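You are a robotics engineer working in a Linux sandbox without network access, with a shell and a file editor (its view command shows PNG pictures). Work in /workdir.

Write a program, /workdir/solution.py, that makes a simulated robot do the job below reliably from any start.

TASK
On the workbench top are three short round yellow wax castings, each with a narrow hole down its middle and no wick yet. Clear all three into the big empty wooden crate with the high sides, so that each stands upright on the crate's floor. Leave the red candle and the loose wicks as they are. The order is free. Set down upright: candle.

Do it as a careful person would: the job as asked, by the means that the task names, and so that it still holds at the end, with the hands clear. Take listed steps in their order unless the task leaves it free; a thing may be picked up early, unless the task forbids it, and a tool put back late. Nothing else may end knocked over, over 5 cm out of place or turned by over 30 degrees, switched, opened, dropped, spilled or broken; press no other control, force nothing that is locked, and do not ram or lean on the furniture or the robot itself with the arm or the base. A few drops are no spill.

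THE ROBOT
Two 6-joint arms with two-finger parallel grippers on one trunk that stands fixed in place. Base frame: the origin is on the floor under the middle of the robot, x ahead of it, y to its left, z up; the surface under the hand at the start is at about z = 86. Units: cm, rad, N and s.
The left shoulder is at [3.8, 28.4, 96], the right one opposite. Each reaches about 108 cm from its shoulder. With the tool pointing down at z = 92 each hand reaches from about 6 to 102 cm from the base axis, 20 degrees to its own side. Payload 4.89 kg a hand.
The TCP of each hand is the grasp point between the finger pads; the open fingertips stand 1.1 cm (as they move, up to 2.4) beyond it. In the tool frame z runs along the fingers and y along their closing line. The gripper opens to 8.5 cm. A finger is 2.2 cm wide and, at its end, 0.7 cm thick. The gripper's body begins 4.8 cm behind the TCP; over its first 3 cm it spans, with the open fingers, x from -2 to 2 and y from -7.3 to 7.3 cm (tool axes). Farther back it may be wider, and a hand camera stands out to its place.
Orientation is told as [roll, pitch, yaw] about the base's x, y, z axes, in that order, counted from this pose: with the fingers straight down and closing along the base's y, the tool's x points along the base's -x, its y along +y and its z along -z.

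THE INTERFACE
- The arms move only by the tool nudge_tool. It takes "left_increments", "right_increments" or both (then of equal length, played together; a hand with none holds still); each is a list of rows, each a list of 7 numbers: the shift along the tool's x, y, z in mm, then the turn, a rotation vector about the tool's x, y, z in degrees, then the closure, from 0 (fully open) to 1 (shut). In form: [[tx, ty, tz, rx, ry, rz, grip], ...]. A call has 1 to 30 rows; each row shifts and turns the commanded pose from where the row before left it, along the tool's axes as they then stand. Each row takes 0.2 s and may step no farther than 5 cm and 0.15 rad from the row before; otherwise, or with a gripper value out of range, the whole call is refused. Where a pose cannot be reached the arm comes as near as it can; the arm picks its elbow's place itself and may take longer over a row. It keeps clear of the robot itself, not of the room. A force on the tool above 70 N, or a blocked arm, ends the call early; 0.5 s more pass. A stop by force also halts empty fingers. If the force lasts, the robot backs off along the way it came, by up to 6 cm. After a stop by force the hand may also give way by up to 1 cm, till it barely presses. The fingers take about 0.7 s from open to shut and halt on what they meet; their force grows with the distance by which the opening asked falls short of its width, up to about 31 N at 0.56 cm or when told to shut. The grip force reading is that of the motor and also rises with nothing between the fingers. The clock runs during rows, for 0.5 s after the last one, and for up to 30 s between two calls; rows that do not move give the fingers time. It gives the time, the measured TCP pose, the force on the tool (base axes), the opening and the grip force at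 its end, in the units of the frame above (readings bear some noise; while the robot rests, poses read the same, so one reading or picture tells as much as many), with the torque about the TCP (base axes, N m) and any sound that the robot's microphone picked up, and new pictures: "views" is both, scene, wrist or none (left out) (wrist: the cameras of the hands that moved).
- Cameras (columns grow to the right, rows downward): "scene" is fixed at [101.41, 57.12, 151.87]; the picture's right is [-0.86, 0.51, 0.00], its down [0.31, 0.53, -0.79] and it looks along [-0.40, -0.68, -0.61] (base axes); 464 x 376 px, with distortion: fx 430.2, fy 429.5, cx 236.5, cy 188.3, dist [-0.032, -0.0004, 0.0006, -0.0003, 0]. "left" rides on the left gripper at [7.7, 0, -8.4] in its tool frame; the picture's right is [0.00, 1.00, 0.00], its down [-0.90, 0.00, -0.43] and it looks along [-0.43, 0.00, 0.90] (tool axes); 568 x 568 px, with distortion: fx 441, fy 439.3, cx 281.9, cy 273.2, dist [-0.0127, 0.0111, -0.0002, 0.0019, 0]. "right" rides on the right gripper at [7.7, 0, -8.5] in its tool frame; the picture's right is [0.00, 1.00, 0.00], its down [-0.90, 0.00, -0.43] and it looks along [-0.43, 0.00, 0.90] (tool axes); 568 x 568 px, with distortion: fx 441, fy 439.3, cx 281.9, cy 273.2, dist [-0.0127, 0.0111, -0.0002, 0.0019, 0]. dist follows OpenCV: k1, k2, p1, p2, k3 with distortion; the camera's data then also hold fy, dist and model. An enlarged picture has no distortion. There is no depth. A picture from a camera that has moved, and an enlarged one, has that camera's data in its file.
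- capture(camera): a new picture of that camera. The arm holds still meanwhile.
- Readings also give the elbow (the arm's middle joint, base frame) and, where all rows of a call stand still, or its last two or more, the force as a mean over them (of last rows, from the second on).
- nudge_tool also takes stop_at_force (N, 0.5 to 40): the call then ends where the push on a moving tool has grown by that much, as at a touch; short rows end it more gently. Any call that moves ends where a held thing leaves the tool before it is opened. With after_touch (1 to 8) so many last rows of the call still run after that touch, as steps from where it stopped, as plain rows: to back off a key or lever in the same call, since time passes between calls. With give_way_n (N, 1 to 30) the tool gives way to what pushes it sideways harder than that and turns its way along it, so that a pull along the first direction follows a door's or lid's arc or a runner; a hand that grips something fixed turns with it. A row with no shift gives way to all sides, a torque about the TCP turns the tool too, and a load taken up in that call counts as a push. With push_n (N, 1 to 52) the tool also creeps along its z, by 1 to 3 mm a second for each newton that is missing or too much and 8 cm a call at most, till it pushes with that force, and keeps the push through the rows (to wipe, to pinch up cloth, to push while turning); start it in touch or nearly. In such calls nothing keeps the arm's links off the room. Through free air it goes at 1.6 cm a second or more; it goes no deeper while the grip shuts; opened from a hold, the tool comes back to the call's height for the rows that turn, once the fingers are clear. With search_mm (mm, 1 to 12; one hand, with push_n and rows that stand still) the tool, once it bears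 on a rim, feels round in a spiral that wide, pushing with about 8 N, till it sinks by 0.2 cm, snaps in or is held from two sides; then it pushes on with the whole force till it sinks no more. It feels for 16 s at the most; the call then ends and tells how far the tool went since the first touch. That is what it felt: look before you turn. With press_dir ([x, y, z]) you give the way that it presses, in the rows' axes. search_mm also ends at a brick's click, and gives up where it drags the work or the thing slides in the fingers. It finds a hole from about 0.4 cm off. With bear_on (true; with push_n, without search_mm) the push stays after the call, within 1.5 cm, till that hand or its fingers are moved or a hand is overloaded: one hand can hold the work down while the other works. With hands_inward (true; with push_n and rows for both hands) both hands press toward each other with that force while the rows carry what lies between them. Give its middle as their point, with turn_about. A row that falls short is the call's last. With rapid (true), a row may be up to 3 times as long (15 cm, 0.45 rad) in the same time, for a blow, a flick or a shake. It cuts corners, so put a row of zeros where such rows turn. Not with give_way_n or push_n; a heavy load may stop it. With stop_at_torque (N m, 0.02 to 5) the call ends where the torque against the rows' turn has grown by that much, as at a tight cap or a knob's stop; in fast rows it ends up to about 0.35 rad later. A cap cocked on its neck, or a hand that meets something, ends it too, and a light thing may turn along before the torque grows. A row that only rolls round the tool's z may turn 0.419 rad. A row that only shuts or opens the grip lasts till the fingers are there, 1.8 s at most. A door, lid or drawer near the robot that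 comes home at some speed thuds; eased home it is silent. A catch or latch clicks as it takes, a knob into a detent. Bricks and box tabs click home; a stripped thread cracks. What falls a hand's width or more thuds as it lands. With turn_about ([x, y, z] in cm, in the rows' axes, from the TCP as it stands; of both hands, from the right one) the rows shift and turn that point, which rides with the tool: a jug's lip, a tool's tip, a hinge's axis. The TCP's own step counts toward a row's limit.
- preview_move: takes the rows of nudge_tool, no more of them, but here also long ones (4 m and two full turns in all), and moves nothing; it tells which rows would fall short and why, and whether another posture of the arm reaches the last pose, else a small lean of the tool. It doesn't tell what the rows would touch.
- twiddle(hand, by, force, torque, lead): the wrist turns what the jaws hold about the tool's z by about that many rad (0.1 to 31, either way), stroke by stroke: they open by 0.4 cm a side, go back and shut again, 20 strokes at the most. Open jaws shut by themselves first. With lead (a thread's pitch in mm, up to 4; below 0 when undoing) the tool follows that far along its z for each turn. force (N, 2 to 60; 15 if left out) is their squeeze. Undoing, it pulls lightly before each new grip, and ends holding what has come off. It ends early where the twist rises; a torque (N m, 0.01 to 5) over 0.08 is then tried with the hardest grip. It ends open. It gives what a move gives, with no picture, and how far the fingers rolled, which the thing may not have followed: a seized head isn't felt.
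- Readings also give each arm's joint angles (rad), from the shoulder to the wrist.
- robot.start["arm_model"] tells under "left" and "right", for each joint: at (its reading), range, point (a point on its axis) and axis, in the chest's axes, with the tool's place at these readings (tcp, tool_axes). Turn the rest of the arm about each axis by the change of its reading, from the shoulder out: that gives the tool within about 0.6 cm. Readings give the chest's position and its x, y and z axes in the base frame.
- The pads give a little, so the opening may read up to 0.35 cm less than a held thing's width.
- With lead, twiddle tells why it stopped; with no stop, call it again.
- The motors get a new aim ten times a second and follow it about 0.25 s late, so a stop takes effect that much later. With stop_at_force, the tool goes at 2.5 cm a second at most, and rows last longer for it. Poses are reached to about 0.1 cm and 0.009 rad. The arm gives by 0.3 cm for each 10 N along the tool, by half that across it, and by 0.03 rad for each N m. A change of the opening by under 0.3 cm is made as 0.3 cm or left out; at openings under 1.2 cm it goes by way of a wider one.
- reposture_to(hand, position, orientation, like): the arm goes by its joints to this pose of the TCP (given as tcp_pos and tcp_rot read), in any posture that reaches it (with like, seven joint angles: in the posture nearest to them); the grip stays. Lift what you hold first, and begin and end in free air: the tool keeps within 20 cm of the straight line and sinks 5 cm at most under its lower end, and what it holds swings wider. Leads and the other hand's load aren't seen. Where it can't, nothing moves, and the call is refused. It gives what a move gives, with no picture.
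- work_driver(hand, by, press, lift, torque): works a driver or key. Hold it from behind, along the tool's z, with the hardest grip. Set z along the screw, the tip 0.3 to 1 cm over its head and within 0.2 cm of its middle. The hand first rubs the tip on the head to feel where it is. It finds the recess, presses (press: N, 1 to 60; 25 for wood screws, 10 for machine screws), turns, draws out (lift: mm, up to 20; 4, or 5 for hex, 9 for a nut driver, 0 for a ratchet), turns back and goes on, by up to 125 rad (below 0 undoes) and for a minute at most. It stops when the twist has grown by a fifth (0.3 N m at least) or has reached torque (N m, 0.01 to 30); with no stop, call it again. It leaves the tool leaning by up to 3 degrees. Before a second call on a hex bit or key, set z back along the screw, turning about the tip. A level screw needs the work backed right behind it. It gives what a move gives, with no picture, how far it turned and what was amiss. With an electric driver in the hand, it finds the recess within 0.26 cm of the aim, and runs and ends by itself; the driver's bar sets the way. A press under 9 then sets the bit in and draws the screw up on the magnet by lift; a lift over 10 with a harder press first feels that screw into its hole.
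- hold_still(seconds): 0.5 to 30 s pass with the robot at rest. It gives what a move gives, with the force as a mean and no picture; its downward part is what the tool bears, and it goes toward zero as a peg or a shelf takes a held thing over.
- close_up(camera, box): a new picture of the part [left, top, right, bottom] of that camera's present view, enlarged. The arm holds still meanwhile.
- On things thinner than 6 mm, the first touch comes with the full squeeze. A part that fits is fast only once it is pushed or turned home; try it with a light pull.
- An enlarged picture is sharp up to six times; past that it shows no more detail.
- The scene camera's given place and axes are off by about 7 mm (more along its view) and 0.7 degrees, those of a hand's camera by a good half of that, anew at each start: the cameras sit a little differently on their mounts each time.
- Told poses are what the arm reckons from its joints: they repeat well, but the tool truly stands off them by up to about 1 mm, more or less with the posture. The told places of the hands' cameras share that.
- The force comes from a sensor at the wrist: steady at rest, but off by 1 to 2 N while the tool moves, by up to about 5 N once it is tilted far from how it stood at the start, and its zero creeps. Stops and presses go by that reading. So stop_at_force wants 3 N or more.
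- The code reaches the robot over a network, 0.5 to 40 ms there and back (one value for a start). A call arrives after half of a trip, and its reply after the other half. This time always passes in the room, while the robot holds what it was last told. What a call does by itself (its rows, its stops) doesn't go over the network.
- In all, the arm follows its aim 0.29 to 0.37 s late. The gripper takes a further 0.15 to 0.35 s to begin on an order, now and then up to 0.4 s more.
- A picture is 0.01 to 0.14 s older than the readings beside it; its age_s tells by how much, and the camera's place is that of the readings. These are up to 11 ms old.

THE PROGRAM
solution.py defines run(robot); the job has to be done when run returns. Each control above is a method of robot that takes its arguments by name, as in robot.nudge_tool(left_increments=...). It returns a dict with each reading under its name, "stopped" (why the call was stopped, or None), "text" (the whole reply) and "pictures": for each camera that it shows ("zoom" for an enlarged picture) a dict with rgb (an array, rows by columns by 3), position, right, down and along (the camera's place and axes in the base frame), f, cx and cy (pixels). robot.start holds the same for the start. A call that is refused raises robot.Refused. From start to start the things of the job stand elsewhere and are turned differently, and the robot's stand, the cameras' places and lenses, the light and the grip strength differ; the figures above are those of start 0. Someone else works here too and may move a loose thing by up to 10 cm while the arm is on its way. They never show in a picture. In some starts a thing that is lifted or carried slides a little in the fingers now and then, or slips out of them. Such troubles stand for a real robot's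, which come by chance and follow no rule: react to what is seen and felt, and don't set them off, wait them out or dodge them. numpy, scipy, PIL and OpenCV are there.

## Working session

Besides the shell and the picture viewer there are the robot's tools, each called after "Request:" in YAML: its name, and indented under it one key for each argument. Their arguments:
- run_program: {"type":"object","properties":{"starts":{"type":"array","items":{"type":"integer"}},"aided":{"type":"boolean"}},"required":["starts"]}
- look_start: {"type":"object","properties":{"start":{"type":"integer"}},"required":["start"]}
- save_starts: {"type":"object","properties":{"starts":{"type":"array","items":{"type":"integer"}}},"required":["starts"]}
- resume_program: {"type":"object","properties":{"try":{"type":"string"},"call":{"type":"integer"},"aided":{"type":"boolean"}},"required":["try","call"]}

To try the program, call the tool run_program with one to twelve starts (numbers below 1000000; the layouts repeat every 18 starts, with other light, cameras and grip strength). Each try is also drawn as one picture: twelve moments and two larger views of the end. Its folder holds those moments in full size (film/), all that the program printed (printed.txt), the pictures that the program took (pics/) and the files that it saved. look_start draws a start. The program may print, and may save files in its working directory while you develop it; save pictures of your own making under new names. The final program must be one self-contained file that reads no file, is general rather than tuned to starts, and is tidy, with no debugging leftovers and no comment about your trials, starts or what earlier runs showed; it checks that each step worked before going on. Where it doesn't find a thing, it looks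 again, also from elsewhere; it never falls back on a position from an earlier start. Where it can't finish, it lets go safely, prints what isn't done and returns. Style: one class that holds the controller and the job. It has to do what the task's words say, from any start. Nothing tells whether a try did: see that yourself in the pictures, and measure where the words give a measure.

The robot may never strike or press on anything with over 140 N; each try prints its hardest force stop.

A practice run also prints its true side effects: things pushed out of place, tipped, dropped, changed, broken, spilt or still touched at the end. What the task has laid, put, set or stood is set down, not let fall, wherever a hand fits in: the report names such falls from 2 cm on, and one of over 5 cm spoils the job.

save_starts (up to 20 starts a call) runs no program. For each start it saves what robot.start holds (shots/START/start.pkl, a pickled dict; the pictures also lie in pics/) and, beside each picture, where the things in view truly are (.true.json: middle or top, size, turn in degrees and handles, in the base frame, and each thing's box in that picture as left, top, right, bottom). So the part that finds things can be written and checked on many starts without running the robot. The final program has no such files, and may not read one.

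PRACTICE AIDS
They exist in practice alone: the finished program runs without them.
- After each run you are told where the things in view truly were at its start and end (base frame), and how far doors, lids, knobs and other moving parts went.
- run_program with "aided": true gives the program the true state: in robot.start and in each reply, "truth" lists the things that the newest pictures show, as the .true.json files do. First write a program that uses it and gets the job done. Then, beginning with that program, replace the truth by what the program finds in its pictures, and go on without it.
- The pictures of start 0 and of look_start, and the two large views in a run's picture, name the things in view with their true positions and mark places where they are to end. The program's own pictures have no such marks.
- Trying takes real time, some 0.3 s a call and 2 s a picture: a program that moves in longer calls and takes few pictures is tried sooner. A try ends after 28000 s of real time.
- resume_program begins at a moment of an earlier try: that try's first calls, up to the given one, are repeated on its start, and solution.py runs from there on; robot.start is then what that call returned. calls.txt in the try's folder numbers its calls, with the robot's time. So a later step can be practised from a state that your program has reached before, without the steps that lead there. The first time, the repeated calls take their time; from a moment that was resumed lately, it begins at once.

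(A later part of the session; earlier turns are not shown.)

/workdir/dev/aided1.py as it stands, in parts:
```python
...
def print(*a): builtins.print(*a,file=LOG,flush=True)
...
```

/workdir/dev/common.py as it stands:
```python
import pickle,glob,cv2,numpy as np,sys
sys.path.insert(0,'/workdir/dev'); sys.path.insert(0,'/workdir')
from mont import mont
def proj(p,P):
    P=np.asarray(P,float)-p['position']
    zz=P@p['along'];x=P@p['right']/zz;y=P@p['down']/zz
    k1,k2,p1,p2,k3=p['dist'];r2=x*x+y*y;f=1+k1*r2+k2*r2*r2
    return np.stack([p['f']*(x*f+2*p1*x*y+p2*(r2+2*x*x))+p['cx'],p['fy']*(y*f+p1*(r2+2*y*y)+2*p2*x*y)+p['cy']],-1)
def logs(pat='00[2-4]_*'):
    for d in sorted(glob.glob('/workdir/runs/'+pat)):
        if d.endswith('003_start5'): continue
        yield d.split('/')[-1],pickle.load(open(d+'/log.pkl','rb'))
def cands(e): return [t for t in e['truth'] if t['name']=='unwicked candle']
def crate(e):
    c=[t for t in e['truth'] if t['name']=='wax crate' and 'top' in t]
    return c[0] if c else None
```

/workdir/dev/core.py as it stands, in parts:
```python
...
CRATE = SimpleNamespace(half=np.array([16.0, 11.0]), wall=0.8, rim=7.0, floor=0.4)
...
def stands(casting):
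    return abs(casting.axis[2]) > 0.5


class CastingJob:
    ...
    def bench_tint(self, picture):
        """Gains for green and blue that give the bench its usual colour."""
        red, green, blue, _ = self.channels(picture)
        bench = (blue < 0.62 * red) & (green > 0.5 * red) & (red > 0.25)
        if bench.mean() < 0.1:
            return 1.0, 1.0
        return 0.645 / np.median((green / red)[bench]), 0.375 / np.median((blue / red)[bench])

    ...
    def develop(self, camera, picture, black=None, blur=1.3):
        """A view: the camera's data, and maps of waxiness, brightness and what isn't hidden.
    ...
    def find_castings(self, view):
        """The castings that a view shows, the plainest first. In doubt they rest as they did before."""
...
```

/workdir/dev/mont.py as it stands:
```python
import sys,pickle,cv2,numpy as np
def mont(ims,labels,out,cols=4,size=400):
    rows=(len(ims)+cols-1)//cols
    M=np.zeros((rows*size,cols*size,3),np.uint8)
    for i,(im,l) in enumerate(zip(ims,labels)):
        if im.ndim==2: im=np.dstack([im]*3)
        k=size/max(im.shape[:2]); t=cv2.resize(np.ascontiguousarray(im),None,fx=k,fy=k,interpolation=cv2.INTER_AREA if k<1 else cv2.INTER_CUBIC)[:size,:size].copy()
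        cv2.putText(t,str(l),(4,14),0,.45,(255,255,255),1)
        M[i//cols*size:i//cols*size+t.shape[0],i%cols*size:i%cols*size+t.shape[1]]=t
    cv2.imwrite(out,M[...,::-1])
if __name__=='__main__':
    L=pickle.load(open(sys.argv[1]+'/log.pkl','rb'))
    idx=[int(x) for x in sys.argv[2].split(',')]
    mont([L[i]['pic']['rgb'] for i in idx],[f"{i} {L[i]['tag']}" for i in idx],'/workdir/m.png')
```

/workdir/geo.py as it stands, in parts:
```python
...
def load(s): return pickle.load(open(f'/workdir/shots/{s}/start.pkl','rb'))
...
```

View /workdir/m_last.png

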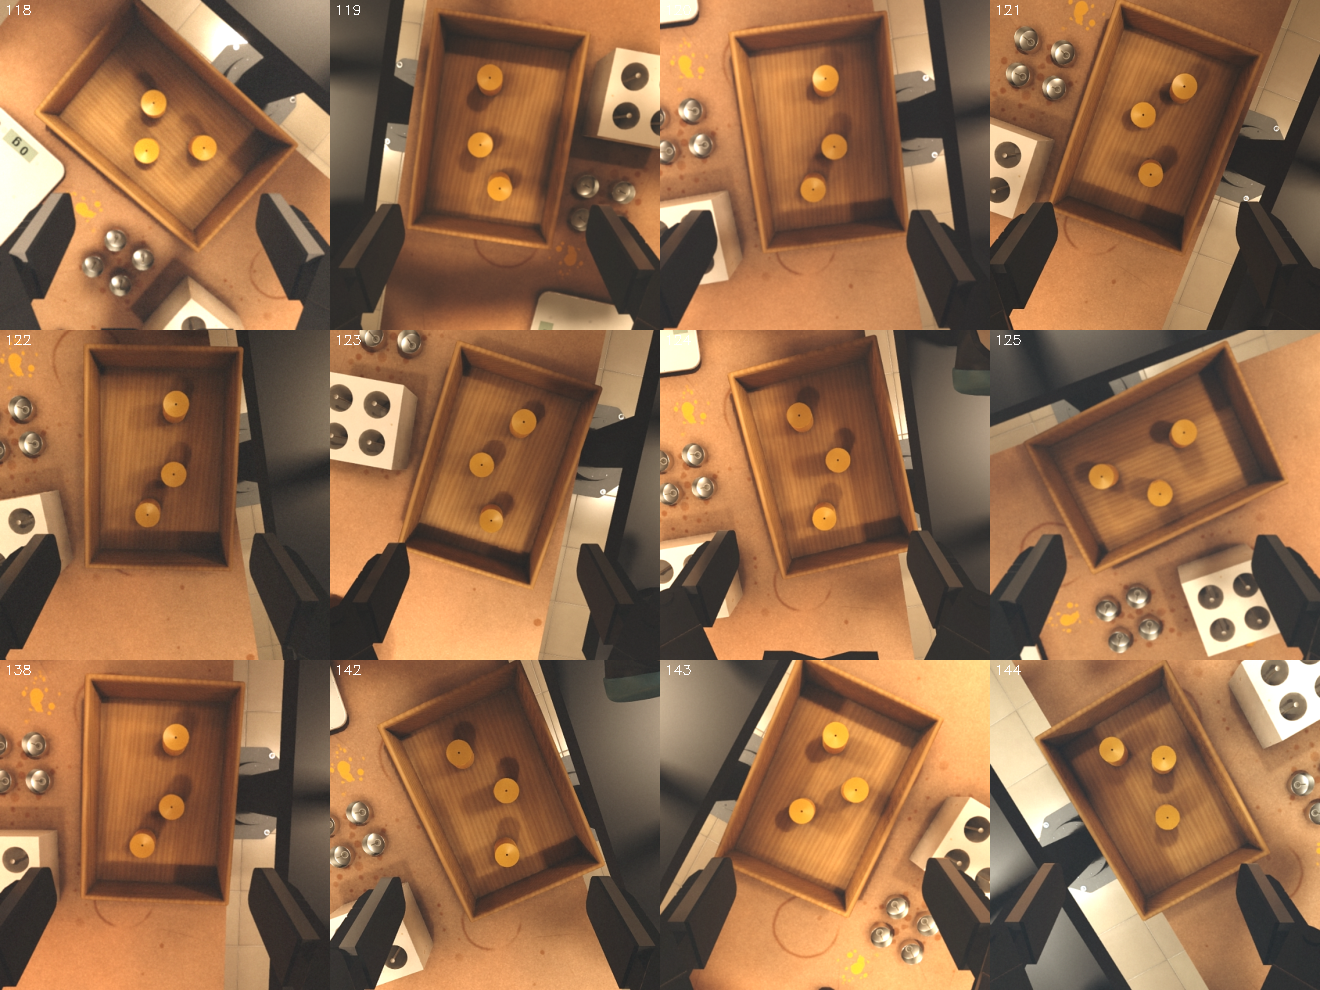

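View /workdir/m.png

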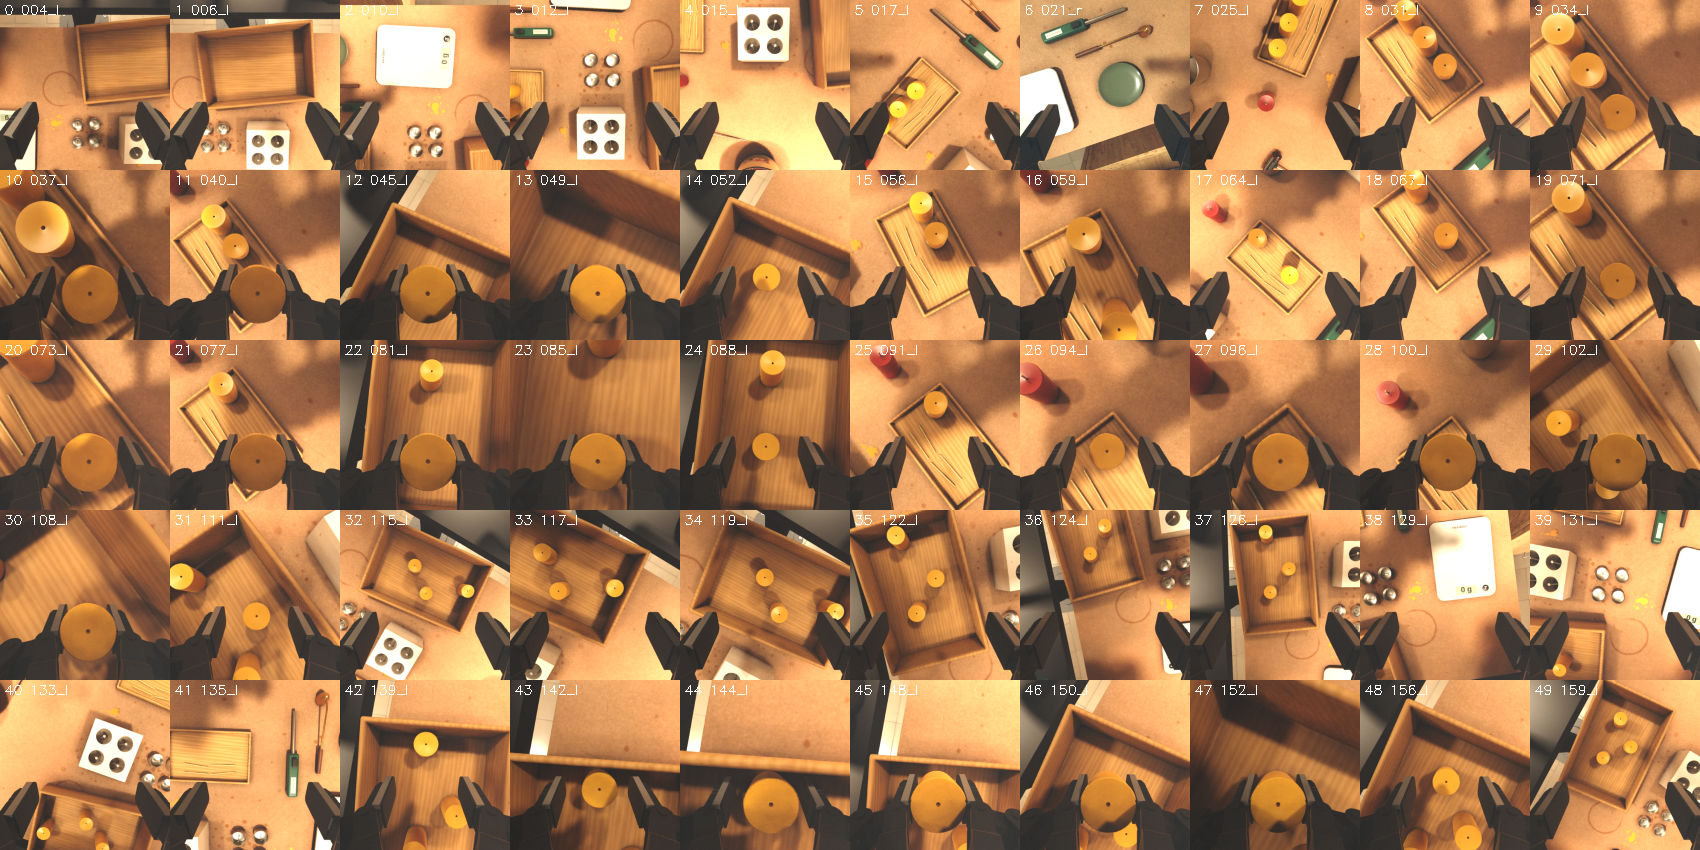

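```bash
cd /workdir/dev; python3 - <<'E'
from common import *
import json
from scipy import ndimage
F=sorted(p for p in glob.glob('/workdir/runs/023_start143/pics/*.png') if 'scene' not in p)[2:]
from core import *
j=CastingJob.__new__(CastingJob); j.random=np.random.default_rng(0); j.castings=[]; j.tray=None
j.crate=SimpleNamespace(shape=CRATE,pose=np.array([35.9,14.5,np.radians(-84)]))
d0=dict(rgb=cv2.imread('/workdir/runs/023_start143/pics/000_left.png')[...,::-1]); j.tints={'x':j.bench_tint(d0)}
for i in (7,11,14,15,16,17,22,24,29,31,32,33,35,37,42,48,49):
    d=json.load(open(F[i][:-3]+'json')); p={k:(np.array(v) if isinstance(v,list) else v) for k,v in d.items()}; p['rgb']=cv2.imread(F[i])[...,::-1].copy()
    v=j.develop('x',p); print(i,'cam',np.round(p['position'],1),[(np.round(c.middle[:2],1).tolist(),round(c.fit,2)) for c in j.find_castings(v) if c.fit>.6 and stands(c)])
I=(14,22,24,29,31,32,15,17)
mont([np.clip(cv2.imread(F[i])[...,::-1]*1.2,0,255).astype('u1') for i in I],list(map(str,I)),'/workdir/m.png',4,330)
E
```

```text
7 cam [ 86.   22.1 120.1] [([86.9, 17.3], 0.87), ([85.9, 5.9], 0.77), ([86.4, 11.3], 0.7)]
11 cam [ 87.5   8.8 111.5] [([87.2, 18.6], 0.74), ([86.9, 12.9], 0.65)]
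14 cam [ 32.   24.4 110.4] [([33.2, 22.7], 0.83)]
15 cam [ 84.3   8.9 112.6] [([87.3, 18.7], 0.78), ([87.0, 13.0], 0.72)]
16 cam [ 87.4  14.4 106. ] [([85.3, 7.4], 0.78)]
17 cam [ 86.4  12.5 120. ] [([85.5, 7.4], 0.79), ([87.3, 18.4], 0.69)]
22 cam [ 33.9  12.9 112.4] [([33.3, 22.9], 0.64)]
24 cam [ 33.9  12.4 110.4] [([34.4, 10.5], 0.82), ([33.3, 23.0], 0.64)]
29 cam [ 41.6  20.2 110.9] [([33.4, 22.7], 0.83)]
31 cam [ 40.8  19.  110.3] [([34.5, 10.4], 0.94), ([40.1, 17.2], 0.9), ([33.5, 27.7], 0.83)]
32 cam [ 35.9  14.6 130. ] [([39.3, 16.9], 0.88), ([34.1, 10.4], 0.7), ([32.0, 27.4], 0.65)]
33 cam [ 33.1  22.4 120. ] [([39.4, 16.9], 0.89), ([33.9, 10.0], 0.82), ([32.3, 27.3], 0.66)]
35 cam [ 39.7  17.4 120.1] [([40.1, 17.4], 0.85), ([34.5, 10.5], 0.77), ([33.5, 28.0], 0.71)]
37 cam [ 36.   14.6 130. ] [([40.1, 17.5], 0.9), ([34.9, 10.9], 0.72), ([32.8, 27.9], 0.68)]
42 cam [ 33.4  25.1 112.1] [([34.4, 10.4], 0.92), ([39.9, 17.2], 0.85), ([33.0, 27.6], 0.6)]
48 cam [ 31.3  25.2 110.2] [([39.9, 17.3], 0.9), ([33.2, 22.8], 0.82), ([34.4, 10.5], 0.76)]
49 cam [ 35.9  14.6 130.1] [([39.8, 17.5], 0.88), ([33.0, 23.0], 0.83), ([34.0, 10.6], 0.69)]
```

View /workdir/m.png

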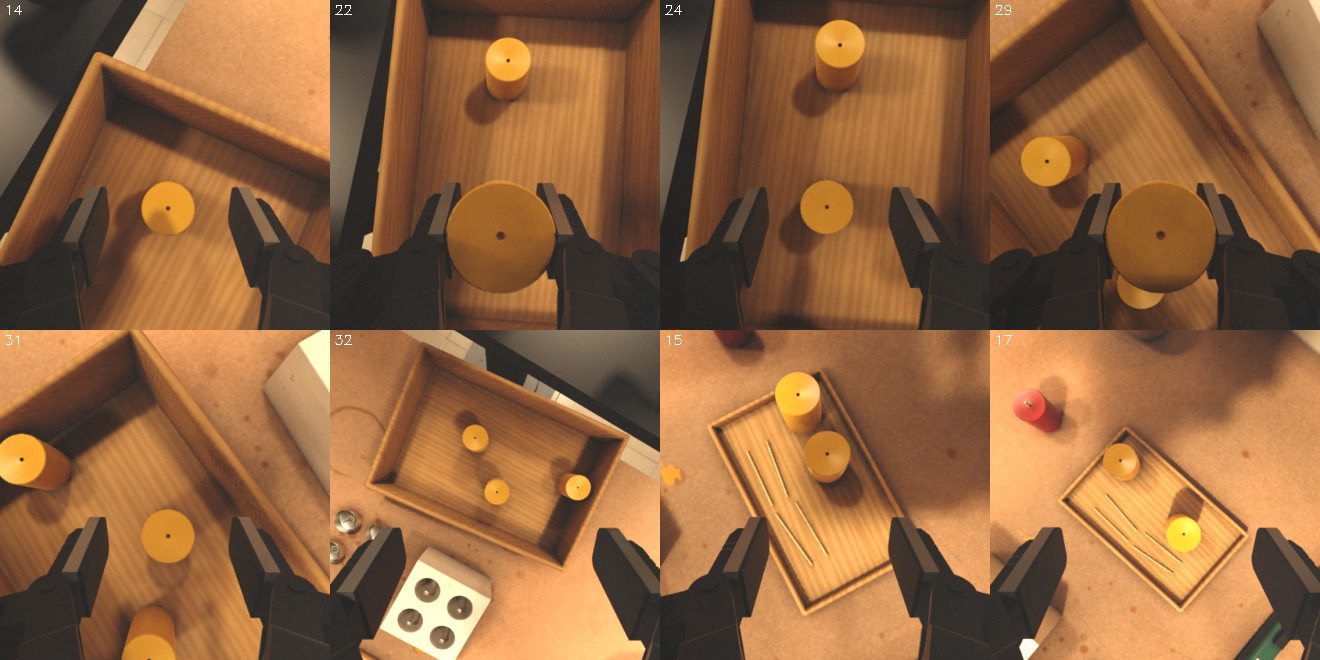

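```bash
cd /workdir; cmp solution.py dev/core.py && cmp solution.py runs/022_start109/solution.py && cmp solution.py runs/023_start144/solution.py && echo "same file as in the 22 tries"; grep -n -i "truth\|open(\|pickle\|debug\|log(\"\|^class \|^import\|^from" solution.py; grep -h "Looking\|Not " runs/02[23]_*/printed.txt | sort | uniq -c; grep -l "All three" runs/02[23]_*/printed.txt | wc -l; wc -l solution.py
```

```text
same file as in the 22 tries
7:from contextlib import suppress
8:from itertools import product
9:from types import SimpleNamespace
11:import cv2
12:import numpy as np
13:from scipy import ndimage
14:from scipy.spatial.transform import Rotation
53:class Trouble(Exception):
118:class CastingJob:
      1 Looking again: not all castings were seen standing in the crate.
      3 Looking again: the casting slipped out of the fingers.
22
1143 solution.py
```

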